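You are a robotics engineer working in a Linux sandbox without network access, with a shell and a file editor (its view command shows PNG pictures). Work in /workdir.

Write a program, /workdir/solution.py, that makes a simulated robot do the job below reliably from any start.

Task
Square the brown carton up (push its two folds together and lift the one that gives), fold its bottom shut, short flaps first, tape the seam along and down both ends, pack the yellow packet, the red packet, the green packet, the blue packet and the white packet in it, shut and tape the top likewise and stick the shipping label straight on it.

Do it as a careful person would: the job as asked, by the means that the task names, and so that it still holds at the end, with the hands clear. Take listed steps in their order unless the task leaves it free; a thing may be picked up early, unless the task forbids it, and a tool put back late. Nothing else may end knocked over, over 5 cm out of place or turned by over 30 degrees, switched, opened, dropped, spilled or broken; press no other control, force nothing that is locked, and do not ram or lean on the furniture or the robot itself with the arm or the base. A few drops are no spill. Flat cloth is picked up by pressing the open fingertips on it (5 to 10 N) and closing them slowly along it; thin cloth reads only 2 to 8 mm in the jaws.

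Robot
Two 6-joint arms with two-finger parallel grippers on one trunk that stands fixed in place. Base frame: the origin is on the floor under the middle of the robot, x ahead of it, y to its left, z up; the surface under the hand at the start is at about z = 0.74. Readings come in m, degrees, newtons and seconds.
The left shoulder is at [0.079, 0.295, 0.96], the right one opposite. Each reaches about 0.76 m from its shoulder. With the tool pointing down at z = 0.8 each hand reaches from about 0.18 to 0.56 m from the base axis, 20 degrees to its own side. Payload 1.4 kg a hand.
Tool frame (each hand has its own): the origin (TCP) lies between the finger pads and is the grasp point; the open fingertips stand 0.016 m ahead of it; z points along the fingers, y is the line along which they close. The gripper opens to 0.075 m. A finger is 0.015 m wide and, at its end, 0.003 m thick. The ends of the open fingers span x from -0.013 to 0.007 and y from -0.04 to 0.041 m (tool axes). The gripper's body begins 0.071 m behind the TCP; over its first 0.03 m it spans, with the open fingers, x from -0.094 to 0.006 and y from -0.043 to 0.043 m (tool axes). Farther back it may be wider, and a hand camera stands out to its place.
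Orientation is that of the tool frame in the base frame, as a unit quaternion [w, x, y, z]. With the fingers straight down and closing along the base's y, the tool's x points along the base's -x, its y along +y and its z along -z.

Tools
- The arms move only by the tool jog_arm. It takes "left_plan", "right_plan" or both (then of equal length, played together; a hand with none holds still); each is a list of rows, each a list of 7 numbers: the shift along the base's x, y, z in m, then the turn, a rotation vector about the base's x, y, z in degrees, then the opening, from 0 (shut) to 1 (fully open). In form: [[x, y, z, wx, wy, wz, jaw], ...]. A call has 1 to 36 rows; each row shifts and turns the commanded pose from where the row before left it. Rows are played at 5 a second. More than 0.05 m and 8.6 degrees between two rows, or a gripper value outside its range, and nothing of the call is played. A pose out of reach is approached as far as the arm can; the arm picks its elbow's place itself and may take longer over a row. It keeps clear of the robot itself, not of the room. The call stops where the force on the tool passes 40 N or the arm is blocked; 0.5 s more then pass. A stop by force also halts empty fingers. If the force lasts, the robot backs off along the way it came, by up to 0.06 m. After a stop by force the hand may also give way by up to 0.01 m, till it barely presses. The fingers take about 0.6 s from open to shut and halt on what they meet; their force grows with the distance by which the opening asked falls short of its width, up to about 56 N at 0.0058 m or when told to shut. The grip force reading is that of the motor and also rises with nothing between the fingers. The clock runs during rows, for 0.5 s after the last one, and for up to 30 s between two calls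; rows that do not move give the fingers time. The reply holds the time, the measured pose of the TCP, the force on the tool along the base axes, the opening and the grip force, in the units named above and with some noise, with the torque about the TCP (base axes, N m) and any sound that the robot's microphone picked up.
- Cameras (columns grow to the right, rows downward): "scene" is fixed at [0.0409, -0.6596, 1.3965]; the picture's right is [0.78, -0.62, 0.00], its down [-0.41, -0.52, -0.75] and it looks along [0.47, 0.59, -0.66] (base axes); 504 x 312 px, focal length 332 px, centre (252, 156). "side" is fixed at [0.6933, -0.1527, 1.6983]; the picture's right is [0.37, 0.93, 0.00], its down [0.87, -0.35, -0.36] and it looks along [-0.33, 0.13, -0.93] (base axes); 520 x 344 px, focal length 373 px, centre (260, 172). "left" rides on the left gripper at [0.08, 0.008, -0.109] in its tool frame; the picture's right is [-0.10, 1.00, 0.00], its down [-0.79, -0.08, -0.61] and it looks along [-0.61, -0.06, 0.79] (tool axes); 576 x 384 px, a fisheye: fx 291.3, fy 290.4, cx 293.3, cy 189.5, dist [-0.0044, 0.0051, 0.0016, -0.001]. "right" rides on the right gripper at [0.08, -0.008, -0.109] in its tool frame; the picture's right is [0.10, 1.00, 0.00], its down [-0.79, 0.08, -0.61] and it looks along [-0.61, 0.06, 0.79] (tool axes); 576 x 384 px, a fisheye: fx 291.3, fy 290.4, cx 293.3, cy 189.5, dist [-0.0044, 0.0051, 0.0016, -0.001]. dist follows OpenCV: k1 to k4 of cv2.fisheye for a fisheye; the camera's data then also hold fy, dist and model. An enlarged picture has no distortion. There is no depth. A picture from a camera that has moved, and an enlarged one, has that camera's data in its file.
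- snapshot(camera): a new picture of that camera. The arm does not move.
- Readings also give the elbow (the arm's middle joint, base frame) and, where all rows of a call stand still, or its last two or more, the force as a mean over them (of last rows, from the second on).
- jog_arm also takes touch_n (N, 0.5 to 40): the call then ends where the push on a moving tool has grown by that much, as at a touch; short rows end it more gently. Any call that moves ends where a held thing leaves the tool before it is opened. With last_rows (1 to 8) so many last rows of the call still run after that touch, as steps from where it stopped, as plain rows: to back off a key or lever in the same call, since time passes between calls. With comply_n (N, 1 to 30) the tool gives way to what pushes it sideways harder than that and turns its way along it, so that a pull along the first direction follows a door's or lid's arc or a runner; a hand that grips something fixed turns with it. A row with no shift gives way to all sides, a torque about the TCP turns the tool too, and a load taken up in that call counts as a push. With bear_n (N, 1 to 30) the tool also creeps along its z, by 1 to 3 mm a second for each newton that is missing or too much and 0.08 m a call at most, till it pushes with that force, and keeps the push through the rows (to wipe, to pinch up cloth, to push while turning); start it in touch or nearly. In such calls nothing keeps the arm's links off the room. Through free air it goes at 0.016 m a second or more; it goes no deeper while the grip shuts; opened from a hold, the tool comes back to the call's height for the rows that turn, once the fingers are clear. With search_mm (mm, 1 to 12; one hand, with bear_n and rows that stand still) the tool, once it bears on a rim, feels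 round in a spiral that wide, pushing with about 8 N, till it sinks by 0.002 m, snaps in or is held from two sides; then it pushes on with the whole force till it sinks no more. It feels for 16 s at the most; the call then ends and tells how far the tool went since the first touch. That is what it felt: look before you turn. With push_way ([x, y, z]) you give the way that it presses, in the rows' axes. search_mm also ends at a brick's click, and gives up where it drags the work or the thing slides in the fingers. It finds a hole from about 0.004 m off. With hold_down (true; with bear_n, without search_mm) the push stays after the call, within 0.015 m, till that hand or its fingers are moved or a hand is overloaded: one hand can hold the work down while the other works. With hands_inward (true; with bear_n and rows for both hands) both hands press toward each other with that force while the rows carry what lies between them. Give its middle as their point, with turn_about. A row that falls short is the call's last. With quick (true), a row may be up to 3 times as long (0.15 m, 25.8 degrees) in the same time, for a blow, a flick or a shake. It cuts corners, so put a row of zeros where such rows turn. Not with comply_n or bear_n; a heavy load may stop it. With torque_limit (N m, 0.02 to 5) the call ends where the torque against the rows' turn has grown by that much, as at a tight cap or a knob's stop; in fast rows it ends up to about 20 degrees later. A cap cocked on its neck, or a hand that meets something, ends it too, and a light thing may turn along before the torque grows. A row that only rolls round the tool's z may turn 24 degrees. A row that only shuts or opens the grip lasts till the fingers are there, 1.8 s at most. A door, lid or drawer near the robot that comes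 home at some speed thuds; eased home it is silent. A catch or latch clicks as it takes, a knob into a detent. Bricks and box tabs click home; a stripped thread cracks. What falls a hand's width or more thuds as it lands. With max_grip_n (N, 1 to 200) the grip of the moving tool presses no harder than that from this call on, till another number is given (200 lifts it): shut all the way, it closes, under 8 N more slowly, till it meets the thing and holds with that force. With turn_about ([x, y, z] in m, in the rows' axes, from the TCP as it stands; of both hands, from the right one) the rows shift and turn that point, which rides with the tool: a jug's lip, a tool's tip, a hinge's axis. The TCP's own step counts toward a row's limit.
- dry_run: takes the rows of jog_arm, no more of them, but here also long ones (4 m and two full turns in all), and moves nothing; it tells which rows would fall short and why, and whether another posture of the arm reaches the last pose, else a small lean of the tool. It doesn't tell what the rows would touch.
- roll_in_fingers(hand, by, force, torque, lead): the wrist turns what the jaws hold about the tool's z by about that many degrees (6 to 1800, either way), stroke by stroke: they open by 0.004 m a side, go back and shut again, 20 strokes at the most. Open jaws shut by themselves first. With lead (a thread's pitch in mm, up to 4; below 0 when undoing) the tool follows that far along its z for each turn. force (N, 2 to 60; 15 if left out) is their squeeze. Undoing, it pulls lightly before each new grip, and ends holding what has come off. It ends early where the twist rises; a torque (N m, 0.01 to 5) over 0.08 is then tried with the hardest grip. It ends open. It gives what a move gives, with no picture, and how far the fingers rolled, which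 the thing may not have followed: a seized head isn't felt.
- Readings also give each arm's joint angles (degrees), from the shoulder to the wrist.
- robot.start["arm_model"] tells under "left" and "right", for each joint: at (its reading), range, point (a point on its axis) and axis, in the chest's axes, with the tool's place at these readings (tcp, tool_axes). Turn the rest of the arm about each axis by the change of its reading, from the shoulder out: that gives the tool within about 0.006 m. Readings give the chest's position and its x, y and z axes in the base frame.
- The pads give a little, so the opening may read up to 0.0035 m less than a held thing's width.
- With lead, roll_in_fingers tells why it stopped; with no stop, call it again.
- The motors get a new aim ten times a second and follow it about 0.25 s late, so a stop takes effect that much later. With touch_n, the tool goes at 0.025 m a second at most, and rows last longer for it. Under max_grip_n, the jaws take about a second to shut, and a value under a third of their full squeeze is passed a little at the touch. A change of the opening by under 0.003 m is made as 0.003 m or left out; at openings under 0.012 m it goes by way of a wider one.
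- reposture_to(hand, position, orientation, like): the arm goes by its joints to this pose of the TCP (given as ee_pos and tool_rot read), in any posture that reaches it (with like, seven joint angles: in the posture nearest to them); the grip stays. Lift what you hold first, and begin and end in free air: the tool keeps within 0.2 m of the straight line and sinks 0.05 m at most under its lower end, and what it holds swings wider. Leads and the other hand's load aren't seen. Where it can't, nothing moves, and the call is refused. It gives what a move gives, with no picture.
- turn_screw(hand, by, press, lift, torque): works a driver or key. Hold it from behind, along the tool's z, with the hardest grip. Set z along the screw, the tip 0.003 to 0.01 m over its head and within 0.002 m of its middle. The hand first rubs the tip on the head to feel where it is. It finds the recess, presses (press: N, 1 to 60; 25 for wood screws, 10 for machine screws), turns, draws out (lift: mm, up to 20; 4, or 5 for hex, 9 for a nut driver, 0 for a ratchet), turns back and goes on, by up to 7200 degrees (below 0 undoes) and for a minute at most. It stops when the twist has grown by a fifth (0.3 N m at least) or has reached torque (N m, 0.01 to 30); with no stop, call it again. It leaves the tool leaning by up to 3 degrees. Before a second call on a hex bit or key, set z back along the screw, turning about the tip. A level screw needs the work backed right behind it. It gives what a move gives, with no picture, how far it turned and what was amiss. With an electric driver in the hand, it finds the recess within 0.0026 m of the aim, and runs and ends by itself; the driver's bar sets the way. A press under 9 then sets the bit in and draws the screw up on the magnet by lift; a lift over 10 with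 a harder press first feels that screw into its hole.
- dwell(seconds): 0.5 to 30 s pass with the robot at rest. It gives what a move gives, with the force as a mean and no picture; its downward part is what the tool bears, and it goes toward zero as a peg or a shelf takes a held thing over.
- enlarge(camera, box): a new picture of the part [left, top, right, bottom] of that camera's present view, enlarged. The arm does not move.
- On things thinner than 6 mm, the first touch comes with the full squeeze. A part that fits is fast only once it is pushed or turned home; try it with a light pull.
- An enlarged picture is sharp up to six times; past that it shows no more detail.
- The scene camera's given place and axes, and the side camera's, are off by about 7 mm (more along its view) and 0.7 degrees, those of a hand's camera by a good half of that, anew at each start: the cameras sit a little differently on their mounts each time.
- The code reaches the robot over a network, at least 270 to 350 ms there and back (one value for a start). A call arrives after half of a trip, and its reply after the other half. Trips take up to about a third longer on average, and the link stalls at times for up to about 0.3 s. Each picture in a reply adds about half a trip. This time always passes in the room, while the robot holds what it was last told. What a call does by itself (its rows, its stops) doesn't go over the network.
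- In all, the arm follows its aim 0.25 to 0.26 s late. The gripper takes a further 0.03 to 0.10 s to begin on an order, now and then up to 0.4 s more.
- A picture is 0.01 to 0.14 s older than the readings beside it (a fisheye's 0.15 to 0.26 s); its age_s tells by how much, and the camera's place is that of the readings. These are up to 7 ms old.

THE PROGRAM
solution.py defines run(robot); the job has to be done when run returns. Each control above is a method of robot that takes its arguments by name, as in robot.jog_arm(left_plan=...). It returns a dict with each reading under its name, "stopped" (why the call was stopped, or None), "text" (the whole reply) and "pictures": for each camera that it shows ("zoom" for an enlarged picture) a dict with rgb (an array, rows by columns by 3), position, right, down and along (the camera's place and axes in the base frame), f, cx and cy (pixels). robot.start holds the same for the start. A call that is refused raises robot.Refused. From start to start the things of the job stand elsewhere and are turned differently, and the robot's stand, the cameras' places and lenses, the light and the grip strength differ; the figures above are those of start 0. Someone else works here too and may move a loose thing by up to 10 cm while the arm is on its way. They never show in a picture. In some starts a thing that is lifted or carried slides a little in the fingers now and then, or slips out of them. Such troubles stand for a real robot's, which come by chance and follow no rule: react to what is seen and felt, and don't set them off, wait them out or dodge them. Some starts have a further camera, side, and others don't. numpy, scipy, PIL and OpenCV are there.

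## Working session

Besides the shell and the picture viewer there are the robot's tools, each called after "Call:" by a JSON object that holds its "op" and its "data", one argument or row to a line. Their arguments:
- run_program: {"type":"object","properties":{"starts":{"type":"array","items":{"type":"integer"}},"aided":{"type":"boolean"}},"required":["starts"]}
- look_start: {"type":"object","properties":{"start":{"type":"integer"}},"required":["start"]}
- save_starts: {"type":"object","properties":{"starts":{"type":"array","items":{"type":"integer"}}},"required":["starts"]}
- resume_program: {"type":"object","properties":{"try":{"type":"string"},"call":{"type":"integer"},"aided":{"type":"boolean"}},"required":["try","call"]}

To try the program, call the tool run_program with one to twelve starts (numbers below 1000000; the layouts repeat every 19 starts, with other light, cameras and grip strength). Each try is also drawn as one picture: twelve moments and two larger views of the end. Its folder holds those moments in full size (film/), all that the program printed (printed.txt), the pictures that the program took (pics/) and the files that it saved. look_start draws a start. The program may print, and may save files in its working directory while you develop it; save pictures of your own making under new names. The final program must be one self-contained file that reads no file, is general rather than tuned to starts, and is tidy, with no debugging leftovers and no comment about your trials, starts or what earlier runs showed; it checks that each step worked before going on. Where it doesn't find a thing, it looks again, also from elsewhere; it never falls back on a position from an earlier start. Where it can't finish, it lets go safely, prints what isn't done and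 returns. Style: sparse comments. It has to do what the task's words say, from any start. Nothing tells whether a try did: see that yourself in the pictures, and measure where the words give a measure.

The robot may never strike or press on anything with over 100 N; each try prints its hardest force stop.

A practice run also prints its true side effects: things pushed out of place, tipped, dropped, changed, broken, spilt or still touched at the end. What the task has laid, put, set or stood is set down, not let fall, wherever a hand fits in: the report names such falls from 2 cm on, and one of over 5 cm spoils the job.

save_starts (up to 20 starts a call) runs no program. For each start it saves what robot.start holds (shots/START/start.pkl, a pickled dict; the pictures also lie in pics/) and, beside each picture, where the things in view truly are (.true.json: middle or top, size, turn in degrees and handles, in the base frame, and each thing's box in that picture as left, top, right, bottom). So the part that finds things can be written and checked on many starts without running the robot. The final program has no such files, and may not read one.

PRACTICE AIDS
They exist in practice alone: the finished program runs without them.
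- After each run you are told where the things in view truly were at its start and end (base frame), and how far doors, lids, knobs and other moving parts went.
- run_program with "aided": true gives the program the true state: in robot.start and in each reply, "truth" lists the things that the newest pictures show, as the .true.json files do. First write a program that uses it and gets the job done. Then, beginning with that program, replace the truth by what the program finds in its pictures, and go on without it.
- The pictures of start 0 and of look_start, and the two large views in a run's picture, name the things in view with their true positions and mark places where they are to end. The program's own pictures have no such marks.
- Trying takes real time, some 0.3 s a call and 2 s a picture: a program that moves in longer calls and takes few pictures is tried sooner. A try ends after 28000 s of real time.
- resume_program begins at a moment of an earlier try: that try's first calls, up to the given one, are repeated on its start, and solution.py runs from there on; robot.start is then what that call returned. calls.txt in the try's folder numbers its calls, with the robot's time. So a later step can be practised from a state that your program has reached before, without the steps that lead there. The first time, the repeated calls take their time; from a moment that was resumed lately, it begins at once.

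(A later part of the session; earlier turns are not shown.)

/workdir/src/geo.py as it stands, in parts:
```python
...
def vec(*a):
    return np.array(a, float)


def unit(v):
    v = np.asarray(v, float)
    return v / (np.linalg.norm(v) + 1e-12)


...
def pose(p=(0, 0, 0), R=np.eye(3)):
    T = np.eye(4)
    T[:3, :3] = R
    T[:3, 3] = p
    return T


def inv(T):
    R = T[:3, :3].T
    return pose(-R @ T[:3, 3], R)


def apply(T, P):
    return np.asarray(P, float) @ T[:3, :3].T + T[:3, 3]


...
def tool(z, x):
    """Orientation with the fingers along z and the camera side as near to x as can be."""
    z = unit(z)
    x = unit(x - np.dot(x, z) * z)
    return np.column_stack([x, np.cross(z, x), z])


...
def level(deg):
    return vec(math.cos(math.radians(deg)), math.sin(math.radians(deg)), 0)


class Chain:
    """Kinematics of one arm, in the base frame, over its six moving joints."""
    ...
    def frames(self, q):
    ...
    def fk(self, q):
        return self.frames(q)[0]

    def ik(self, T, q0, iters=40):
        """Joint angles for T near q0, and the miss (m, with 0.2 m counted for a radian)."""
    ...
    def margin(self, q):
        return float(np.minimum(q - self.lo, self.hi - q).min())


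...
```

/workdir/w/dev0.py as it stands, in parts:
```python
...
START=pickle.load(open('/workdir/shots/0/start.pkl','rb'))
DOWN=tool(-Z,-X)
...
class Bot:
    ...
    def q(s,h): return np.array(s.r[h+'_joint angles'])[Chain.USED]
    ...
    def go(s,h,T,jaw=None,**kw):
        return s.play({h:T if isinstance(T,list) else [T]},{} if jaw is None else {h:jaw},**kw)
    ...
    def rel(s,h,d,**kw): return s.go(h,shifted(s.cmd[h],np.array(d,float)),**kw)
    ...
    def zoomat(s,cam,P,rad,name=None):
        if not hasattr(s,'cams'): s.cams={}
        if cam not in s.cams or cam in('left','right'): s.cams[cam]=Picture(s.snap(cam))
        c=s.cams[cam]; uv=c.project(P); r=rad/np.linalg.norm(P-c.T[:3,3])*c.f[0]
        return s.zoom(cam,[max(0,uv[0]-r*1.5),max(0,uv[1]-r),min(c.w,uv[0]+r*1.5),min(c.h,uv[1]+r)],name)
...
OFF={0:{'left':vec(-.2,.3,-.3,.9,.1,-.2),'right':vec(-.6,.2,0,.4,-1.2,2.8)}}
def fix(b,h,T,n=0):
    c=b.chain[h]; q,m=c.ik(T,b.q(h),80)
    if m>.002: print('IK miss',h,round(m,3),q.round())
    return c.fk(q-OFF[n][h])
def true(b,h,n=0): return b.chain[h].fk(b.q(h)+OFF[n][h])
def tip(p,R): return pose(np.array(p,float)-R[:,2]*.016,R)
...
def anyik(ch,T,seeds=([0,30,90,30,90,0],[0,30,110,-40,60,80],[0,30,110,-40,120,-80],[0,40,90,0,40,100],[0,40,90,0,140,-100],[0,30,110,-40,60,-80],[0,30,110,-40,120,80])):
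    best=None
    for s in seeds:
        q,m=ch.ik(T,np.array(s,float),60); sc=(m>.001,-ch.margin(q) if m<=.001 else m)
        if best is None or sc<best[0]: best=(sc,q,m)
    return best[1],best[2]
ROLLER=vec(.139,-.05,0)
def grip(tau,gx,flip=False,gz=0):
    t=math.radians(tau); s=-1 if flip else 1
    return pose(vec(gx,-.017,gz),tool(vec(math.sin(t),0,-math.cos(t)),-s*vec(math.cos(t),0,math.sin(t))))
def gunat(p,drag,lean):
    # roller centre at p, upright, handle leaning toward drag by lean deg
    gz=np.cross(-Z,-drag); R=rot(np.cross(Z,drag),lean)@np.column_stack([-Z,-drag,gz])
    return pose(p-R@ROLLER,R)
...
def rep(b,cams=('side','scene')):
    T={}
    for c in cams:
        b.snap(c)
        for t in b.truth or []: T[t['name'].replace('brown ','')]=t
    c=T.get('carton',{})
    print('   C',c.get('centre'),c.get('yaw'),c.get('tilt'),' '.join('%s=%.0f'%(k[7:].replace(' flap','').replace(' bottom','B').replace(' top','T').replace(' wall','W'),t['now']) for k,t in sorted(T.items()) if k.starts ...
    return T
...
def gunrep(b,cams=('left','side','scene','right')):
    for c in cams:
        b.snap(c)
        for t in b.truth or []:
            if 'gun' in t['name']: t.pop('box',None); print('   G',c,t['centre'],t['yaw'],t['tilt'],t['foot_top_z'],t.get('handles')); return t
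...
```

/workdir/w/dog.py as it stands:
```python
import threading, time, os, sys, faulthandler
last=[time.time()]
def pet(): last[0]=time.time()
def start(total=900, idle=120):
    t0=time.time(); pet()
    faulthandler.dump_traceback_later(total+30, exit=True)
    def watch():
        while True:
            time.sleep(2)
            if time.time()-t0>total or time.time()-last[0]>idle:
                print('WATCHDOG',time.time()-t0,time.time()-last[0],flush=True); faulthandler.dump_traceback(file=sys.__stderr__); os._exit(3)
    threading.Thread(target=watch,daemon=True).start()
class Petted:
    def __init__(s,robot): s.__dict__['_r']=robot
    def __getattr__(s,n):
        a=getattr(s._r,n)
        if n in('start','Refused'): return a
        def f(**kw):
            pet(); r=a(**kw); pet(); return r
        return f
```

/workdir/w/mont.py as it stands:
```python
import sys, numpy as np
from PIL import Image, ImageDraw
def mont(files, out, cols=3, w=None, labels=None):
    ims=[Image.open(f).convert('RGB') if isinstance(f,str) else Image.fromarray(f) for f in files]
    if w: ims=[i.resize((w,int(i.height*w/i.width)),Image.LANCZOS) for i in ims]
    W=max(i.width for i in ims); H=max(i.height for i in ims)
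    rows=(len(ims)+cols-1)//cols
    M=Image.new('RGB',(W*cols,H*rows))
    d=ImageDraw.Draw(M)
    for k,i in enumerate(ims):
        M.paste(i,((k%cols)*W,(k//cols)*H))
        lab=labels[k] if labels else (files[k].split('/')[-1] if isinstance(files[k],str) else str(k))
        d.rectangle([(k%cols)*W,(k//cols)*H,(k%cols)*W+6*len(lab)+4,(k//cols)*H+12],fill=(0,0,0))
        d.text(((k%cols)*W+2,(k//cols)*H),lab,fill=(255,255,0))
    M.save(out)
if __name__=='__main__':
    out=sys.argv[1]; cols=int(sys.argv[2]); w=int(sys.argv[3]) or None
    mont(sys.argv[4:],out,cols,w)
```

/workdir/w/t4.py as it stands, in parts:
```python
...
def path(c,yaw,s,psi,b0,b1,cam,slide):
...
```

View /tmp/m.png

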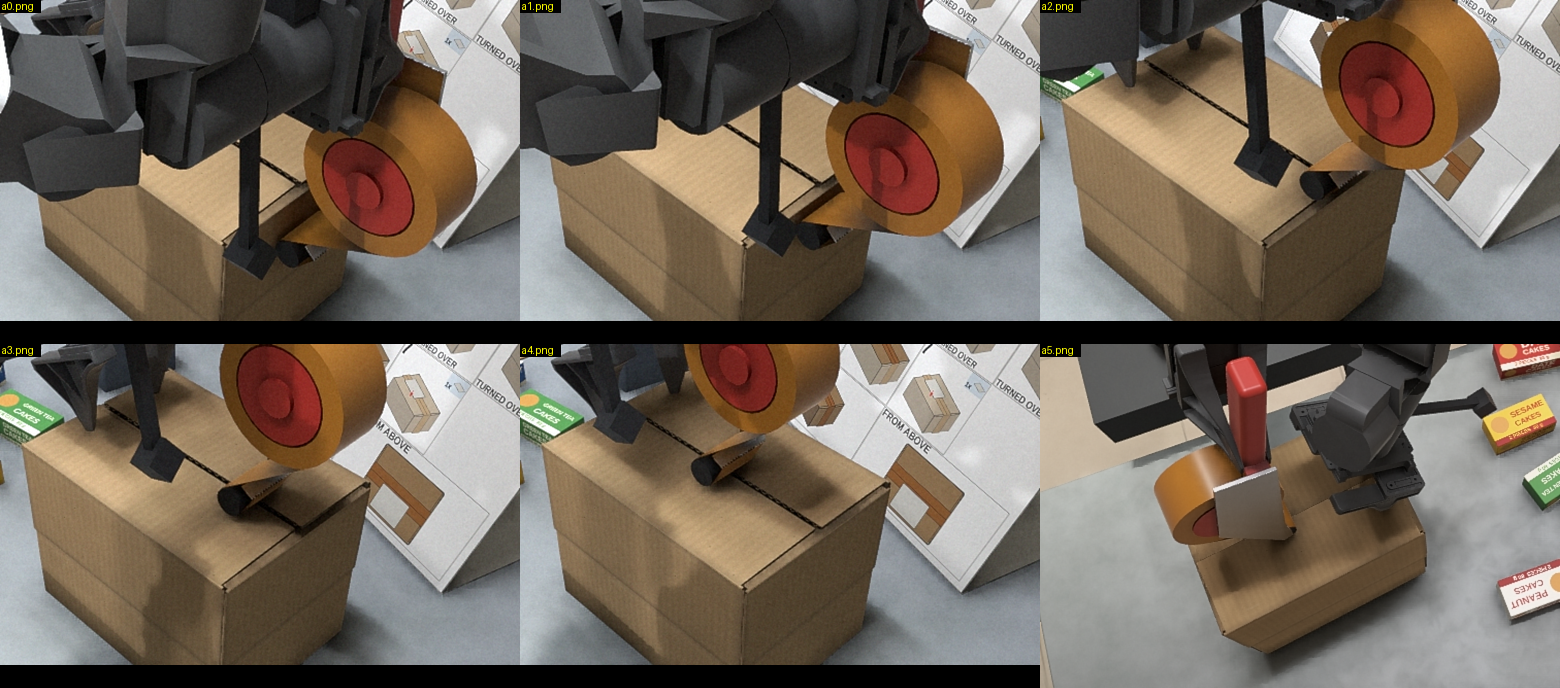

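```bash
cd /workdir; cat > solution.py <<'E'
import sys; sys.path.insert(0,'/workdir/w')
from dev0 import *
def run(robot):
    sys.stdout=open('log.txt','w',buffering=1)
    b=Bot(robot,600,'047_start0')
    c=vec(.404,-.217,.929); u=level(-84); v=np.cross(Z,u)
    gf=grip(5,-.042,True,gz=-.007)
    F=fix(b,'right',gunat(vec(.402,-.2145,.929)+u*.2,-u,0)@gf); dp=b.cmd['right'][:3,3]-F[:3,3]; dR=b.cmd['right'][:3,:3]@F[:3,:3].T
    def K(a,h,l,push=0,down=0):
        F=fix(b,'right',gunat(c+u*a+Z*h-v*.005,-u,l)@gf); T=pose(F[:3,3]+dp,dR@F[:3,:3])
        ch=b.chain['right']; q,m=ch.ik(T,b.q('right')); q[5]+=push; q[3]+=down
        return ch.fk(q)
    def st(n=None):
        T=true(b,'right')@inv(gf); p=apply(T,ROLLER)-c
        print('   roller',np.round([p@u,p@v,p[2]],4),'lean %.1f'%math.degrees(math.asin(T[:3,0]@u)),'tq',b.r['right_wrist_torque'],'Fl',b.F('left')); gunrep(b); rep(b)
        if n: b.zoomat('scene',c+u*.08,.13,n)
    b.rel('left',-Z*.003)
    b.go('right',[K(.17,-.055,0)],step=.015)
    b.go('right',[K(.136,-.055,0)],step=.006)
    b.go('right',[K(.136,-.055,0,8)],turn=2,hold=3); st()
    b.go('right',[K(.136,-.055,0,16)],turn=2,hold=3); st('a0')
    b.go('right',[K(.136,-.02,0,16)],step=.006); st('a1')
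    b.go('right',[K(.136,-.005,0,12),K(.13,.006,2,6,2),K(.115,.012,5,0,5)],step=.004,turn=2); st('a2')
    b.go('right',[K(.06,.012,5,0,8)],step=.008); st('a3')
    b.go('right',[K(.0,.012,5,0,12)],step=.008); st('a4'); b.zoomat('side',c,.2,'a5')
E
cd w; python3 fake0.py 0; grep -i "miss\|reach\|roller" /tmp/fk/log.txt | head
```

```text
   roller [ 0.1235  0.0089 -0.0318] lean -3.3 tq [0, 0, 0] Fl [0 0 0]
   roller [ 0.0929  0.0088 -0.0232] lean -11.2 tq [0, 0, 0] Fl [0 0 0]
   roller [0.0928 0.0087 0.0117] lean -11.2 tq [0, 0, 0] Fl [0 0 0]
   roller [ 0.1253 -0.0095  0.0129] lean 7.7 tq [0, 0, 0] Fl [0 0 0]
   roller [ 0.0737 -0.0243  0.0006] lean 8.5 tq [0, 0, 0] Fl [0 0 0]
   roller [ 0.0279 -0.0427 -0.0127] lean 11.7 tq [0, 0, 0] Fl [0 0 0]
```

Call:
{"op": "resume_program", "data": {
  "try": "047_start0",
  "call": 242,
  "aided": true
}}

```text
start 0: the program ran to its end; ended at 411 s after 35 calls; force stops 0; side effects: ct carton back bottom is still touched; ct carton front bottom is still touched; ct gun is still touched; picture: runs/049_start0/film.png
truly, at the start (base frame, m): brown carton middle [0.377, -0.099, 0.742], turned -89.0 degrees; yellow packet middle [0.328, 0.108, 0.757], turned 93.0 degrees; brown carton inside top [0.332, -0.1, 0.828], turned -89.0 degrees; red packet middle [0.227, 0.166, 0.757], turned 83.0 degrees; green packet middle [0.424, 0.13, 0.757], turned -78.0 degrees; blue packet middle [0.408, 0.246, 0.757], turned 23.0 degrees; white packet middle [0.558, 0.033, 0.757], turned -92.0 degrees; shipping label middle [0.582, 0.194, 0.815], turned -97.0 degrees; brown carton left bottom flap middle [0.286, -0.066, 0.749], turned to 0.0 degrees (shut 90.0, open 0.0); brown carton front bottom flap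 middle [0.283, -0.101, 0.742], turned to 0.0 degrees (shut 90.0, open 0.0); brown carton left wall middle [0.376, -0.064, 0.749], turned to 2.0 degrees (shut 90.0, open 0.0); brown carton back bottom flap middle [0.286, -0.271, 0.752], turned to 0.0 degrees (shut 90.0, open 0.0); brown carton left top flap middle [0.466, -0.062, 0.749], turned to 0.0 degrees (shut 90.0, open 0.0); label feeder middle [0.608, 0.191, 0.777], turned -97.0 degrees; brown carton front top flap middle [0.471, -0.097, 0.742], turned to 0.0 degrees (shut 90.0, open 0.0); brown carton back wall middle [0.38, -0.269, 0.752], turned to 178.0 degrees (shut 90.0, open 0.0)
truly, at the end (base frame, m): brown carton middle [0.317, -0.226, 0.876], turned -84.0 degrees; yellow packet middle [0.328, 0.108, 0.757], turned 93.0 degrees; brown carton inside top [0.403, -0.217, 0.921], turned -84.0 degrees; red packet middle [0.227, 0.166, 0.757], turned 83.0 degrees; green packet middle [0.424, 0.13, 0.757], turned -78.0 degrees; blue packet middle [0.408, 0.246, 0.757], turned 23.0 degrees; white packet middle [0.558, 0.033, 0.757], turned -92.0 degrees; shipping label middle [0.582, 0.194, 0.815], turned -97.0 degrees; brown carton left bottom flap middle [0.394, -0.141, 0.923], turned to 90.0 degrees (shut 90.0, open 0.0); red tape gun middle [0.404, -0.271, 1.093], turned -97.0 degrees; brown carton left wall middle [0.39, -0.098, 0.876], turned to 88.4 degrees (shut 90.0, open 0.0); brown carton front bottom flap middle [0.36, -0.222, 0.927], turned to 90.3 degrees (shut 90.0, open 0.0); brown carton back bottom flap middle [0.447, -0.217, 0.929], turned to 88.1 degrees (shut 90.0, open 0.0); brown carton back wall middle [0.49, -0.212, 0.876], turned to 91.6 degrees (shut 90.0, open 0.0); brown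 carton left top flap middle [0.39, -0.099, 0.787], turned to 1.2 degrees (shut 90.0, open 0.0); brown carton right bottom flap middle [0.413, -0.297, 0.923], turned to 90.0 degrees (shut 90.0, open 0.0)
truly, parts that move: brown carton left bottom flap turns from 90 (shut) to 0 (open) degrees: 0 at the start, 0 to 90 on the way, 90 at the end; brown carton front bottom flap turns from 90 (shut) to 0 (open) degrees: 0 at the start, 0 to 90.3 on the way, 90.3 at the end; brown carton left wall turns from 90 (shut) to 0 (open) degrees: 2 at the start, 2 to 88.4 on the way, 88.4 at the end; brown carton back bottom flap turns from 90 (shut) to 0 (open) degrees: 0 at the start, 0 to 88.1 on the way, 88.1 at the end; brown carton left top flap turns from 90 (shut) to 0 (open) degrees: 0 at the start, 0 to 1.2 on the way, 1.2 at the end; brown carton front top flap turns from 90 (shut) to 0 (open) degrees: 0 at the start, 0 to 0 on the way, 0 at the end; brown carton back wall turns from 90 (shut) to 0 (open) degrees: 178 at the start, 91.6 to 178 on the way, 91.6 at the end; brown carton right bottom flap turns from 90 (shut) to 0 (open) degrees: 90 at the start, 90 to 90 on the way, 90 at the end
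```

```bash
cd /workdir; D=$(./last); echo $D; cut -c1-170 $D/log.txt; python3 w/mont.py /tmp/m.png 3 520 $D/a?.png; tail -1 $D/calls.txt
```

```text
/workdir/runs/049_start0
t377 l p[ 0.394 -0.126  0.95 ] e[ 2. -1. 14.] er1.4 F[ 0.7  3.6 13.9] o0.0750 g0 q[ 50  50  41  63  75 -31]
t379 r p[ 0.427 -0.42   1.056] e[ -4.   4. -23.] er6.4 F[ 4.7 -5.2 -2.3] o0.0218 g56 q[-33 -18 142 -27  50  -8]
t381 r p[ 0.427 -0.386  1.066] e[ -1.   4. -13.] er3.8 F[ 5.3 -3.4 -3.1] o0.0218 g57 q[-26 -24 145 -28  57  -8]
t384 r p[ 0.426 -0.39   1.064] e[ -1.  -6. -14.] er4.0 F[ 4.6 -4.7 -2.4] o0.0218 g56 q[-26 -24 146 -27  60  -4]
   roller [ 0.1345 -0.0004 -0.0474] lean -1.5 tq [-0.49, 0.04, 0.12] Fl [-0.1  3.  13.1]
   G left [0.422, -0.408, 1.021] 142.0 88 [0.865, 1.176] [[0.424, -0.393, 1.115]]
   C [0.317, -0.226, 0.876] -84.0 90 backB=87 backW=92 frontB=90 leftB=90 leftW=88 rightB=90
   >> ['heard: rip']
t388 r p[ 0.427 -0.396  1.067] e[  0. -18. -12.] er8.4 F[-1.6 -5.5 -4.2] o0.0218 g56 q[-27 -24 146 -28  62   0]
   roller [ 0.1318  0.0034 -0.0425] lean -4.2 tq [-1.06, 0.06, 0.26] Fl [-0.1  5.  13.1]
   G left [0.422, -0.413, 1.023] 110.0 89 [0.865, 1.181] [[0.423, -0.402, 1.117]]
   C [0.317, -0.226, 0.876] -84.0 90 backB=87 backW=92 frontB=90 leftB=90 leftW=88 rightB=90
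   >> ['heard: rip']
t392 r p[ 0.428 -0.396  1.106] e[  2. -18.  -8.] er7.9 F[ 1.5 -6.8 -9.3] o0.0218 g56 q[-27 -26 139 -22  62   1]
   roller [ 0.1315  0.0103 -0.003 ] lean -4.4 tq [-1.06, -0.23, 0.11] Fl [-0.4  3.8 12.6]
   G left [0.425, -0.414, 1.063] 85.0 90 [0.905, 1.22] [[0.424, -0.403, 1.157]]
   C [0.317, -0.226, 0.876] -84.0 90 backB=87 backW=92 frontB=90 leftB=90 leftW=88 rightB=90
   >> ['heard: rip']
t398 r p[ 0.421 -0.346  1.131] e[2. 5. 3.] er2.5 F[ 0.8 -1.5 -3.5] o0.0218 g56 q[-16 -32 134  -8  67 -10]
   roller [ 0.1127 -0.0037  0.0161] lean 5.4 tq [0.36, -0.18, 0.04] Fl [-0.2  5.4 12.3]
   G left [0.418, -0.367, 1.091] -102.0 88 [0.93, 1.251] [[0.418, -0.34, 1.182]]
   C [0.317, -0.226, 0.876] -84.0 90 backB=88 backW=92 frontB=90 leftB=90 leftW=88 rightB=90
   >> ['heard: rip']
t402 r p[ 0.414 -0.299  1.13 ] e[ 6. -0. 15.] er3.7 F[ 3.5 -1.9  4.9] o0.0218 g56 q[ -2 -36 135  -5  82 -12]
   roller [ 0.0751 -0.0066  0.0144] lean 8.6 tq [0.08, -0.12, 0.04] Fl [-0.7  4.2 13. ]
   G left [0.412, -0.323, 1.092] -98.0 87 [0.929, 1.255] [[0.412, -0.29, 1.181]]
   C [0.317, -0.226, 0.876] -84.0 90 backB=88 backW=92 frontB=90 leftB=90 leftW=88 rightB=90
   >> ['heard: rip, rip']
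t407 r p[ 0.406 -0.243  1.128] e[10.  0. 27.] er6.8 F[-1.2 -2.3  4.8] o0.0218 g56 q[ 16 -36 135  -4 101 -14]
   roller [ 0.0293 -0.0106  0.0121] lean 11.8 tq [-0.06, 0.02, 0.05] Fl [-0.8  4.2 12.5]
   G left [0.403, -0.271, 1.093] -97.0 87 [0.929, 1.258] [[0.404, -0.233, 1.181]]
   C [0.317, -0.226, 0.876] -84.0 90 backB=88 backW=92 frontB=90 leftB=90 leftW=88 rightB=90
277 410.3 s enlarge
```

View /tmp/m.png

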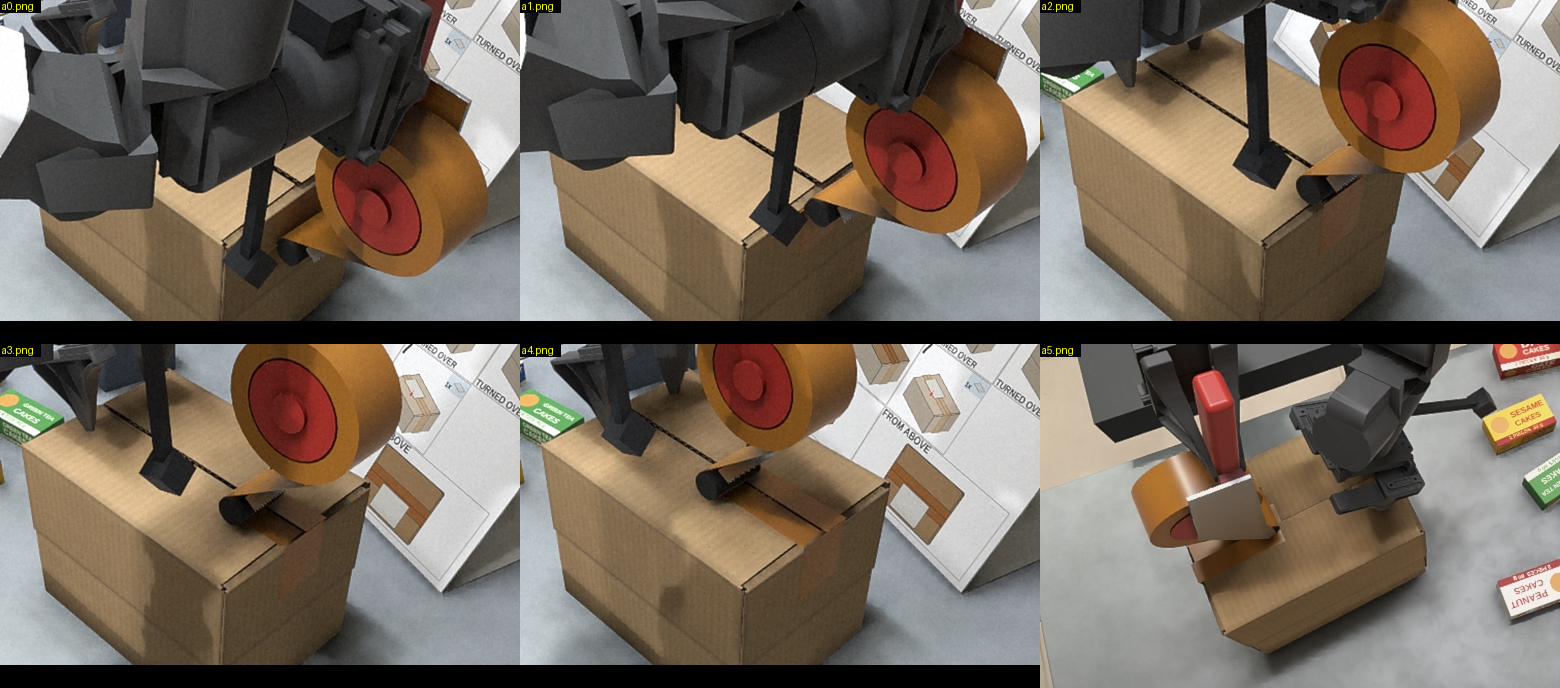

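```bash
cd /workdir
cat >> w/dev0.py <<'E'
class Tp:
    def __init__(s,b,c,yaw,dp=vec(.003,-.003,.02),dR=None):
        s.b=b; s.c=c; s.u=level(yaw); s.v=np.cross(Z,s.u); s.gf=grip(5,-.042,True,gz=-.007)
    def K(s,a,h,l,fn=0,fd=0,w=0):
        # fn: force toward drag (N), fd: force down; gravity and load by joint compliance
        b=s.b; ch=b.chain['right']; G=gunat(s.c+s.u*a+Z*h+s.v*w,-s.u,l); q,m=ch.ik(G@s.gf,b.q('right'),80)
        if m>.002: print('IK miss',m,q.round())
        T,pts,ax=ch.frames(q); tau=np.zeros(6)
        for p,f in((apply(G,ROLLER),-s.u*fn-Z*fd),(apply(G,vec(.02,0,0)),Z*5.)):
            tau+=np.cross(ax,p-pts)@f
        return ch.fk(q-OFF[0]['right']+tau/vec(1.4,1.4,1.4,.19,.19,.19))
    def st(s,n=None,at=0):
        b=s.b; T=true(b,'right')@inv(s.gf); p=apply(T,ROLLER)-s.c
        print('   roller',np.round([p@s.u,p@s.v,p[2]],4),'lean %.1f'%math.degrees(math.asin(T[:3,0]@s.u)),'tq',b.r['right_wrist_torque'],'Fl',b.F('left')); rep(b)
        if n: b.zoomat('scene',s.c+s.u*at,.13,n)
E
cat > solution.py <<'E'
import sys; sys.path.insert(0,'/workdir/w')
from dev0 import *
def run(robot):
    sys.stdout=open('log.txt','w',buffering=1)
    b=Bot(robot,600,'047_start0')
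    c=vec(.404,-.217,.929); t=Tp(b,c,-84); K=t.K; st=t.st
    b.rel('left',-Z*.003)
    b.go('right',[K(.17,-.075,0)],step=.015); st()
    b.go('right',[K(.136,-.075,0)],step=.006)
    h=-.075
    for f in (2,3,4,5):
        b.go('right',[K(.134,h,0,f)],turn=2,hold=1,show=False); h+=.015; print('f',f)
        b.go('right',[K(.134,h,0,f)],step=.005); st()
    b.go('right',[K(.134,-.003,0,5),K(.13,.008,2,4,4),K(.118,.014,5,0,5)],step=.004,turn=2); st('a0',.08)
    a=.118
    for f in (2,3,4,6):
        b.go('right',[K(a,.014,5,0,f)],turn=2,hold=1,show=False); a-=.025; print('f',f)
        b.go('right',[K(a,.014,5,0,f)],step=.005); st()
    st('a1',.08)
    b.go('right',[K(a,.05,5)],step=.008); st('a2',.05)
    b.rel('left',Z*.03); rep(b)
    b.go('left',fix(b,'left',pose(vec(.3,.15,1.0),DOWN))); st('a3'); b.zoomat('side',c,.2,'a4')
E
cd w; python3 fake0.py 0; grep -i "miss\|reach" /tmp/fk/log.txt | head
```

```text
(no output)
```

Call:
{"op": "resume_program", "data": {
  "try": "047_start0",
  "call": 242,
  "aided": true
}}

```text
start 0: the program ran to its end; ended at 438 s after 58 calls; force stops 0; side effects: ct gun is still touched; picture: runs/050_start0/film.png
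truly, at the start (base frame, m): brown carton middle [0.377, -0.099, 0.742], turned -89.0 degrees; yellow packet middle [0.328, 0.108, 0.757], turned 93.0 degrees; brown carton inside top [0.332, -0.1, 0.828], turned -89.0 degrees; red packet middle [0.227, 0.166, 0.757], turned 83.0 degrees; green packet middle [0.424, 0.13, 0.757], turned -78.0 degrees; blue packet middle [0.408, 0.246, 0.757], turned 23.0 degrees; white packet middle [0.558, 0.033, 0.757], turned -92.0 degrees; shipping label middle [0.582, 0.194, 0.815], turned -97.0 degrees; brown carton left bottom flap middle [0.286, -0.066, 0.749], turned to 0.0 degrees (shut 90.0, open 0.0); brown carton front bottom flap middle [0.283, -0.101, 0.742], turned to 0.0 degrees (shut 90.0, open 0.0); brown carton left wall middle [0.376, -0.064, 0.749], turned to 2.0 degrees (shut 90.0, open 0.0); brown carton back bottom flap middle [0.286, -0.271, 0.752], turned to 0.0 degrees (shut 90.0, open 0.0); brown carton left top flap middle [0.466, -0.062, 0.749], turned to 0.0 degrees (shut 90.0, open 0.0); label feeder middle [0.608, 0.191, 0.777], turned -97.0 degrees; brown carton front top flap middle [0.471, -0.097, 0.742], turned to 0.0 degrees (shut 90.0, open 0.0); brown carton back wall middle [0.38, -0.269, 0.752], turned to 178.0 degrees (shut 90.0, open 0.0)
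truly, at the end (base frame, m): brown carton middle [0.318, -0.229, 0.876], turned -84.0 degrees; yellow packet middle [0.328, 0.108, 0.757], turned 93.0 degrees; brown carton inside top [0.404, -0.219, 0.921], turned -84.0 degrees; red packet middle [0.227, 0.166, 0.757], turned 83.0 degrees; green packet middle [0.424, 0.13, 0.757], turned -78.0 degrees; blue packet middle [0.408, 0.246, 0.757], turned 23.0 degrees; white packet middle [0.558, 0.033, 0.757], turned -92.0 degrees; shipping label middle [0.582, 0.194, 0.815], turned -97.0 degrees; red tape gun middle [0.413, -0.274, 1.148], turned -65.0 degrees; brown carton back bottom flap middle [0.448, -0.219, 0.929], turned to 87.5 degrees (shut 90.0, open 0.0); brown carton front bottom flap middle [0.361, -0.224, 0.927], turned to 90.3 degrees (shut 90.0, open 0.0); brown carton right bottom flap middle [0.414, -0.3, 0.923], turned to 90.0 degrees (shut 90.0, open 0.0); brown carton left bottom flap middle [0.395, -0.144, 0.923], turned to 90.0 degrees (shut 90.0, open 0.0); brown carton left wall middle [0.392, -0.101, 0.876], turned to 88.4 degrees (shut 90.0, open 0.0); brown carton back wall middle [0.491, -0.215, 0.876], turned to 91.6 degrees (shut 90.0, open 0.0); brown carton right wall middle [0.418, -0.343, 0.876], turned to 88.4 degrees (shut 90.0, open 0.0)
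truly, parts that move: brown carton left bottom flap turns from 90 (shut) to 0 (open) degrees: 0 at the start, 0 to 90 on the way, 90 at the end; brown carton front bottom flap turns from 90 (shut) to 0 (open) degrees: 0 at the start, 0 to 90.3 on the way, 90.3 at the end; brown carton left wall turns from 90 (shut) to 0 (open) degrees: 2 at the start, 2 to 88.4 on the way, 88.4 at the end; brown carton back bottom flap turns from 90 (shut) to 0 (open) degrees: 0 at the start, 0 to 87.5 on the way, 87.5 at the end; brown carton left top flap turns from 90 (shut) to 0 (open) degrees: 0 at the start, 0 to 1.2 on the way, 1.2 at the end; brown carton front top flap turns from 90 (shut) to 0 (open) degrees: 0 at the start, 0 to 0 on the way, 0 at the end; brown carton back wall turns from 90 (shut) to 0 (open) degrees: 178 at the start, 91.6 to 178 on the way, 91.6 at the end; brown carton right bottom flap turns from 90 (shut) to 0 (open) degrees: 90 at the start, 90 to 90 on the way, 90 at the end
```

```bash
cd /workdir; D=$(./last); echo $D; cut -c1-130 $D/log.txt; python3 w/mont.py /tmp/m.png 3 520 $D/a?.png; tail -1 $D/calls.txt
```

```text
/workdir/runs/050_start0
t377 l p[ 0.394 -0.126  0.95 ] e[ 2. -1. 14.] er1.4 F[ 0.7  3.6 13.9] o0.0750 g0 q[ 50  50  41  63  75 -31]
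t379 r p[ 0.436 -0.419  1.053] e[ -4.   4. -24.] er6.2 F[-1.2 -1.2  0.4] o0.0218 g56 q[-32 -17 144 -34  53  -7]
   roller [ 0.1743  0.0069 -0.0597] lean 1.7 tq [0.15, 0.1, 0.01] Fl [ 1.   4.1 12.8]
   C [0.317, -0.226, 0.876] -84.0 90 backB=87 backW=92 frontB=90 leftB=90 leftW=88 rightB=90
t382 r p[ 0.436 -0.386  1.064] e[  0.   3. -16.] er4.0 F[ 6.4 -2.7 -3.6] o0.0218 g57 q[-25 -21 147 -35  60  -6]
f 2
t386 r p[ 0.434 -0.38   1.074] e[ -0.  -4. -13.] er3.0 F[  0.6  -1.4 -10.1] o0.0218 g56 q[-24 -23 146 -31  60  -5]
   roller [ 0.136   0.0151 -0.0403] lean 1.7 tq [-0.29, -0.22, 0.02] Fl [-0.1  3.5 13. ]
   C [0.317, -0.226, 0.876] -84.0 90 backB=87 backW=92 frontB=90 leftB=90 leftW=88 rightB=90
f 3
t390 r p[ 0.434 -0.38   1.086] e[  1. -10. -12.] er3.9 F[ 1.6 -3.5 -9.9] o0.0218 g56 q[-24 -24 143 -27  60  -5]
   roller [ 0.1349  0.0134 -0.0279] lean 1.4 tq [-0.49, -0.26, -0.09] Fl [-0.5  4.3 13. ]
   C [0.317, -0.226, 0.876] -84.0 90 backB=87 backW=92 frontB=90 leftB=90 leftW=88 rightB=90
   >> ['heard: rip']
f 4
   >> ['heard: rip']
t394 r p[ 0.434 -0.378  1.099] e[  2. -14. -12.] er5.4 F[ 1.3 -3.6 -9.3] o0.0218 g56 q[-24 -25 140 -22  60  -6]
   roller [ 0.1337  0.0118 -0.0152] lean 1.6 tq [-0.74, -0.21, -0.03] Fl [ 0.   4.4 13.2]
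   C [0.317, -0.226, 0.876] -84.0 90 backB=87 backW=92 frontB=90 leftB=90 leftW=88 rightB=90
f 5
   >> ['heard: rip']
t398 r p[ 0.432 -0.374  1.118] e[  3. -15.  -4.] er6.1 F[ 0.3 -5.  -7.6] o0.0218 g56 q[-24 -27 137 -19  60  -5]
   roller [0.1275 0.0137 0.005 ] lean 1.1 tq [-0.73, -0.32, -0.09] Fl [-1.3  4.4 14.2]
   C [0.317, -0.226, 0.876] -84.0 90 backB=87 backW=92 frontB=90 leftB=90 leftW=88 rightB=90
   >> ['heard: rip, rip']
t403 r p[ 0.427 -0.347  1.13 ] e[ 1.  6. -1.] er2.8 F[ 0.9 -1.7  0.2] o0.0218 g56 q[-16 -30 134  -9  69  -8]
   roller [0.1084 0.0032 0.0157] lean 3.5 tq [0.41, 0.02, 0.07] Fl [-0.7  5.1 13. ]
   C [0.317, -0.226, 0.876] -84.0 90 backB=88 backW=92 frontB=90 leftB=90 leftW=88 rightB=90
f 2
t409 r p[ 0.423 -0.325  1.139] e[ -2.   3. -19.] er4.3 F[ 4.7 -2.1 -1.8] o0.0218 g56 q[-10 -33 134  -8  76  -9]
   roller [0.0928 0.0042 0.0229] lean 5.6 tq [0.1, -0.08, 0.02] Fl [-1.7  4.7 13.7]
   C [0.317, -0.226, 0.876] -84.0 90 backB=88 backW=92 frontB=90 leftB=90 leftW=88 rightB=90
f 3
t413 r p[ 0.42  -0.3    1.132] e[ -1.   4. -16.] er3.6 F[ 4.2 -1.7 -0.3] o0.0218 g56 q[ -2 -34 134  -6  83  -9]
   roller [0.0677 0.0008 0.0171] lean 5.7 tq [0.06, -0.04, 0.07] Fl [-1.   5.2 13.2]
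   C [0.317, -0.226, 0.876] -84.0 90 backB=88 backW=92 frontB=90 leftB=90 leftW=88 rightB=90
f 4
t418 r p[ 0.418 -0.278  1.132] e[-0.  1. -7.] er1.6 F[ 3.2 -0.8  2.8] o0.0218 g56 q[  4 -35 135  -6  90  -9]
   roller [0.0459 0.0014 0.016 ] lean 5.9 tq [0.05, 0.12, 0.04] Fl [-0.9  4.1 12.3]
   C [0.317, -0.226, 0.876] -84.0 90 backB=88 backW=92 frontB=90 leftB=90 leftW=88 rightB=90
   >> ['heard: snap, rip']
f 6
   >> ['heard: rip']
t422 r p[ 0.417 -0.254  1.13 ] e[ 3.  1. 11.] er2.5 F[-3.2 -2.1  1.1] o0.0218 g55 q[ 12 -34 135  -8  97  -8]
   roller [0.0228 0.0047 0.015 ] lean 6.1 tq [0.01, 0.17, 0.08] Fl [-0.3  3.6 12.2]
   C [0.317, -0.226, 0.876] -84.0 90 backB=88 backW=92 frontB=90 leftB=90 leftW=88 rightB=90
   roller [0.0228 0.0047 0.015 ] lean 6.1 tq [0.01, 0.17, 0.08] Fl [-0.3  3.6 12.2]
   C [0.317, -0.226, 0.876] -84.0 90 backB=88 backW=92 frontB=90 leftB=90 leftW=88 rightB=90
t428 r p[ 0.414 -0.253  1.189] e[ -0.   1. -22.] er4.4 F[-0.1 -0.6 -9.9] o0.0218 g56 q[ 12 -34 126  -1  97  -8]
   roller [0.0185 0.0138 0.0739] lean 5.0 tq [0.06, -0.06, -0.01] Fl [-0.1  5.7 12.8]
   C [0.317, -0.226, 0.876] -84.0 90 backB=88 backW=92 frontB=90 leftB=90 leftW=88 rightB=90
t431 l p[ 0.4   -0.134  0.973] e[ 9. -9.  7.] er3.1 F[-4.   4.7 -0.9] o0.0750 g0 q[ 50  57  24  72  75 -31]
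   C [0.318, -0.229, 0.876] -84.0 90 backB=88 backW=92 frontB=90 leftB=90 leftW=88 rightB=90
t435 l p[0.304 0.144 1.001] e[ 3. -4.  1.] er1.3 F[ 5.2 -2.7  2.7] o0.0750 g0 q[28 11 88 80 90 27]
   roller [0.0179 0.0135 0.0749] lean 5.0 tq [0.1, -0.1, -0.01] Fl [ 5.2 -2.7  2.7]
   C [0.318, -0.229, 0.876] -84.0 90 backB=88 backW=92 frontB=90 leftB=90 leftW=88 rightB=90 rightW=88
300 437.8 s enlarge
```

View /tmp/m.png

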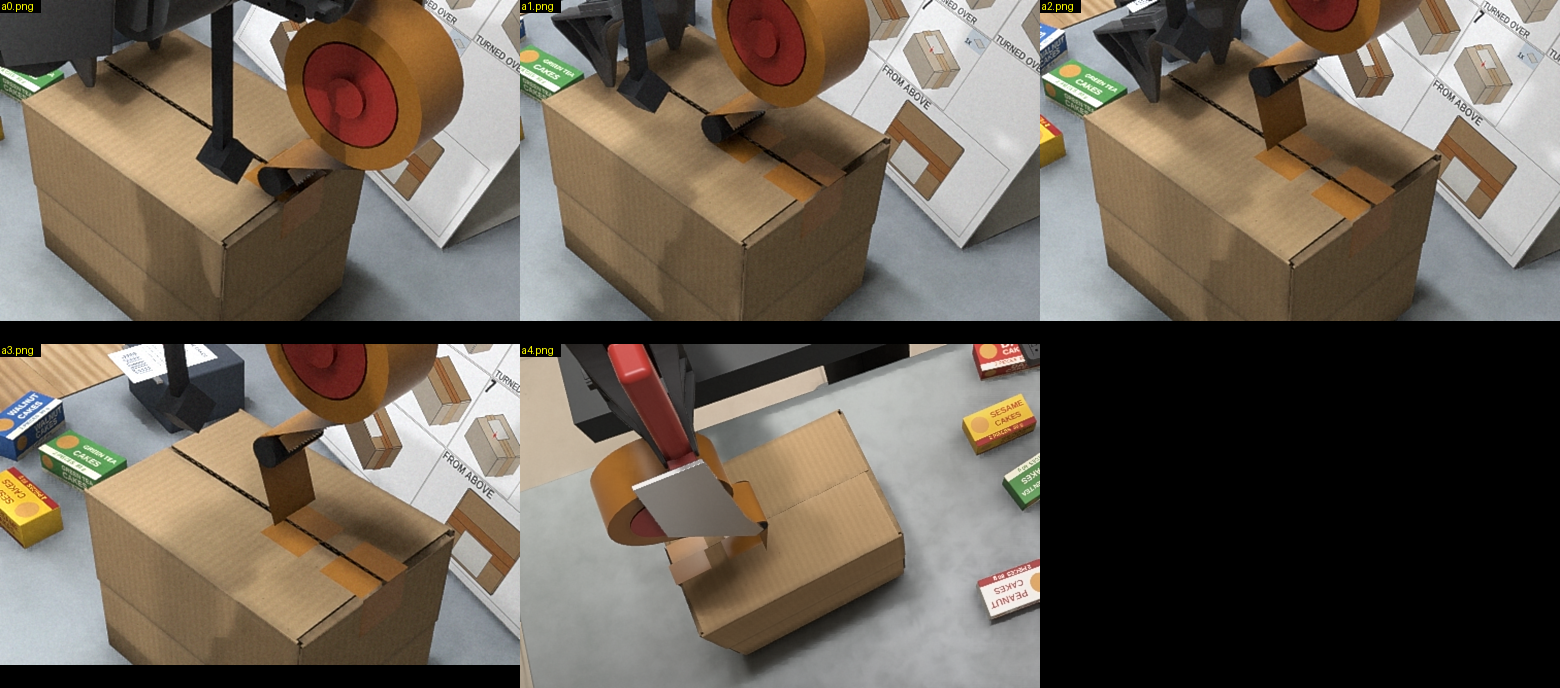

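```bash
cd /workdir
cat > w/col.py <<'E'
from dev0 import *
ch={h:Chain(START['arm_model'][h],vec(0,0,.96)) for h in('left','right')}
def seg(a,b,r,n): return [[*(a+(b-a)*s),r] for s in np.linspace(0,1,n)]
HS=np.array([[0,0,.008,.008],[-.008,0,-.01,.016],[-.02,0,-.035,.03],[-.02,.025,-.07,.03],[-.02,-.025,-.07,.03],[-.07,.025,-.07,.028],[-.07,-.025,-.07,.028],[-.044,0,-.11,.033],[-.044,0,-.145,.036],[.02,0,-.12,.01],[.05,0,-.12,.01],[.085,0,-.12,.017]])
GS=np.array([[.035,.009,0,.058],[.139,-.05,.015,.016],[.139,-.05,-.015,.016],[.10,-.03,-.02,.02],[-.03,-.017,-.005,.022],[-.07,-.017,-.005,.022],[-.11,-.017,-.005,.022],[-.14,-.017,-.005,.022],[-.01,.02,-.025,.02]])
def balls(h,q,G=None):
    T,P,A=ch[h].frames(q)
    f=P[3]-P[2]; n=unit(np.cross(A[2],f)); 
    B=seg(P[0]*[1,1,0]+Z*.88,P[1],.05,2)+seg(P[1],P[2],.042,7)+seg(P[2],P[3],.04,7)
    j5=apply(T,vec(-.044,0,-.167)); s=np.sign(A[4]@vec(*(T[:3,:3]@vec(0,0,1))*0+np.cross(A[3],j5-P[3]))) or 1
    B+=seg(P[3],j5,.04,3)+seg(j5-A[4]*.04,j5+A[4]*.04,.036,3)
    B=np.vstack([B,np.c_[apply(T,HS[:,:3]),HS[:,3]]])
    if G is not None: B=np.vstack([B,np.c_[apply(G,GS[:,:3]),GS[:,3]]])
    return B
def gap(A,B): return (np.linalg.norm(A[:,None,:3]-B[None,:,:3],axis=2)-A[:,None,3]-B[None,:,3]).min()
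def shelf(B):
    B=B[2:]; d=np.hypot(np.maximum(B[:,0]-.14,0),np.maximum(B[:,2]-.86,0))-B[:,3]
    return min(d.min(),(B[:,2]-B[:,3]-.74).min())
def box(B,c,u,H,skip=()):
    v=np.cross(Z,u); p=B[:,:3]-vec(c[0],c[1],0); d=np.sqrt(np.maximum(abs(p@u)-.124,0)**2+np.maximum(abs(p@v)-.088,0)**2+np.maximum(p[:,2]-H,0)**2)-B[:,3]
    return np.delete(d,skip).min()
if __name__=='__main__':
    for h in ch: print(ch[h].point.round(3),ch[h].axis.round(2),ch[h].at,ch[h].home.round(3))
E
cat > w/t6.py <<'E'
from col import *
import itertools
def lefts(c,u,H):
    v=np.cross(Z,u); out=[]
    for a,w in itertools.product((-.1,-.03,.05),(-.065,.065)):
        p=vec(*c,H)+u*a+v*w; rad=unit((p-vec(.06,.3,0))*[1,1,0]); tg=np.cross(Z,rad)
        for tr,tt in itertools.product((0,25,50),(-35,0,35)):
          for xs in (-rad,tg,-tg):
            T=tip(p,tool(-Z+rad*math.tan(math.radians(tr))+tg*math.tan(math.radians(tt)),xs))
            q,m=ch['left'].ik(T,vec(45,40,60,50,90,0),40)
            if m<.001 and ch['left'].margin(q)>5: out.append(((a,w,tr,tt),balls('left',q)))
    return out
for hd in (75,95,115,150,170,190):
  for c in ((.40,-.22),(.40,-.12),(.47,-.15),(.47,-.03),(.40,0)):
    u=-level(hd); s=''
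    for H in(.929,.843):
      L=lefts(c,u,H); best=None
      for tau,l2 in itertools.product((0,20),(56,75,90)):
        g=grip(tau,-.045,True); K=[(.136,-.05,0),(.136,.012,0),(.06,.012,10),(-.06,.012,30),(-.13,.008,l2),(-.136,-.025,l2),(-.136,-.05,l2)]
        P=[gunat(vec(*c,H)+u*a+Z*z,-u,l) for a,z,l in K]; q,m=anyik(ch['right'],P[0]@g); mg=99; Bs=[]
        for G in P:
            q,m=ch['right'].ik(G@g,q,60); mg=min(mg,ch['right'].margin(q) if m<.001 else -99); Bs.append(balls('right',q,G))
            if mg<0: break
        if mg<3: continue
        sh=min(shelf(B) for B in Bs)
        for k,Lb in L:
            gp=min(gap(Lb,B) for B in Bs[-3:]); sc=min(gp,sh)
            if best is None or sc>best[0]: best=(sc,int(gp*1000),int(sh*1000),int(mg),tau,l2,k)
      s+='  | '+(str(best[1:]) if best else '-')
    print(hd,c,s,flush=True)
E
cd w; python3 col.py; timeout 550 python3 t6.py
```

```text
[[0.06  0.3   0.919]
 [0.079 0.295 0.96 ]
 [0.13  0.281 1.219]
 [0.373 0.217 1.196]
 [0.412 0.207 1.123]
 [0.374 0.217 1.087]] [[ 0.    0.   -1.  ]
 [ 0.26  0.97  0.  ]
 [ 0.26  0.97  0.  ]
 [ 0.26  0.97  0.  ]
 [ 0.97 -0.26  0.01]
 [-0.01 -0.01  1.  ]] [14.8  11.51 97.35 70.7  90.48 14.14] [[-1.     0.011  0.01   0.331]
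 [ 0.011  1.     0.006  0.219]
 [-0.01   0.006 -1.     0.956]
 [ 0.     0.     0.     1.   ]]
[[ 0.06  -0.3    0.919]
 [ 0.075 -0.287  0.96 ]
 [ 0.118 -0.248  1.218]
 [ 0.305 -0.081  1.248]
 [ 0.335 -0.055  1.174]
 [ 0.306 -0.081  1.139]] [[ 0.    0.    1.  ]
 [-0.67  0.75  0.  ]
 [-0.67  0.75  0.  ]
 [-0.67  0.75  0.  ]
 [-0.75 -0.67 -0.01]
 [ 0.01  0.   -1.  ]] [41.77 12.67 84.18 82.7  90.11 41.29] [[-1.    -0.008  0.007  0.262]
 [-0.008  1.     0.004 -0.081]
 [-0.007  0.004 -1.     1.007]
 [ 0.     0.     0.     1.   ]]
75 (0.4, -0.22)   | (30, 57, 12, 0, 90, (-0.03, -0.065, 25, 0))  | -
75 (0.4, -0.12)   | (0, 57, 9, 0, 56, (0.05, -0.065, 25, 0))  | -
75 (0.47, -0.15)   | (0, 57, 16, 0, 56, (-0.03, -0.065, 25, 0))  | (2, 36, 10, 0, 56, (-0.03, -0.065, 25, 0))
75 (0.47, -0.03)   | -  | -
75 (0.4, 0)   | -  | -
95 (0.4, -0.22)   | (29, 25, 19, 0, 90, (0.05, -0.065, 50, 0))  | (7, 6, 11, 0, 75, (-0.1, 0.065, 25, -35))
95 (0.4, -0.12)   | (29, 27, 18, 0, 90, (-0.1, -0.065, 0, 0))  | (14, 36, 6, 0, 56, (-0.03, -0.065, 25, 0))
95 (0.47, -0.15)   | (61, 57, 5, 20, 90, (0.05, -0.065, 50, 0))  | (36, 36, 20, 0, 75, (-0.03, -0.065, 25, 0))
95 (0.47, -0.03)   | -  | (45, 36, 21, 0, 56, (0.05, -0.065, 25, -35))
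95 (0.4, 0)   | -  | (24, 36, 13, 0, 56, (0.05, -0.065, 25, 0))
115 (0.4, -0.22)   | (6, 33, 10, 0, 75, (-0.03, -0.065, 50, 35))  | (7, 34, 19, 20, 56, (-0.1, 0.065, 25, -35))
115 (0.4, -0.12)   | (23, 33, 24, 0, 75, (-0.03, -0.065, 25, 0))  | (20, 11, 15, 0, 56, (-0.03, -0.065, 25, 35))
115 (0.47, -0.15)   | (13, 40, 22, 0, 75, (0.05, -0.065, 50, 0))  | (0, 32, 13, 0, 56, (-0.03, -0.065, 25, 0))
115 (0.47, -0.03)   | (14, 40, 35, 0, 75, (-0.03, -0.065, 50, 35))  | (24, 32, 24, 0, 56, (-0.03, -0.065, 25, 35))
115 (0.4, 0)   | (-3, 57, 29, 0, 56, (-0.03, -0.065, 25, 0))  | (-4, 11, 21, 0, 56, (-0.03, -0.065, 25, 0))
150 (0.4, -0.22)   | (73, 57, 12, 20, 56, (-0.03, 0.065, 50, -35))  | -
150 (0.4, -0.12)   | (85, 57, 8, 0, 56, (-0.03, 0.065, 25, -35))  | (38, 24, 15, 20, 56, (-0.1, 0.065, 0, -35))
150 (0.47, -0.15)   | (72, 57, 4, 0, 56, (0.05, 0.065, 50, -35))  | (37, 36, 7, 20, 56, (-0.1, 0.065, 25, -35))
150 (0.47, -0.03)   | (46, 57, 25, 0, 56, (0.05, 0.065, 50, -35))  | (38, 36, 32, 20, 56, (-0.1, 0.065, 0, -35))
150 (0.4, 0)   | (47, 57, 26, 0, 56, (0.05, 0.065, 25, -35))  | (38, 24, 36, 20, 56, (-0.1, 0.065, 0, -35))
170 (0.4, -0.22)   | -  | -
170 (0.4, -0.12)   | -  | -
170 (0.47, -0.15)   | -  | -
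170 (0.47, -0.03)   | (89, 57, 6, 0, 56, (-0.03, 0.065, 25, -35))  | -
170 (0.4, 0)   | (58, 57, 8, 0, 56, (-0.03, 0.065, 0, -35))  | (38, 24, 11, 20, 56, (-0.1, 0.065, 0, -35))
190 (0.4, -0.22)   | -  | -
190 (0.4, -0.12)   | -  | -
190 (0.47, -0.15)   | -  | -
190 (0.47, -0.03)   | -  | -
190 (0.4, 0)   | -  | -
```

```bash
cd /workdir; cat > solution.py <<'E'
import sys; sys.path.insert(0,'/workdir/w')
from dev0 import *
def run(robot):
    sys.stdout=open('log.txt','w',buffering=1)
    b=Bot(robot,600,'050_start0')
    c=vec(.404,-.219,.929); t=Tp(b,c,-84); K=t.K; st=t.st
    for i,h in enumerate((.07,.09,.11,.14,.18)):
        b.go('right',[K(.02,h,5)],step=.008); st('a%d'%i)
E
cd w; python3 fake0.py 0; grep -i "miss\|reach" /tmp/fk/log.txt | head
```

```text
(no output)
```

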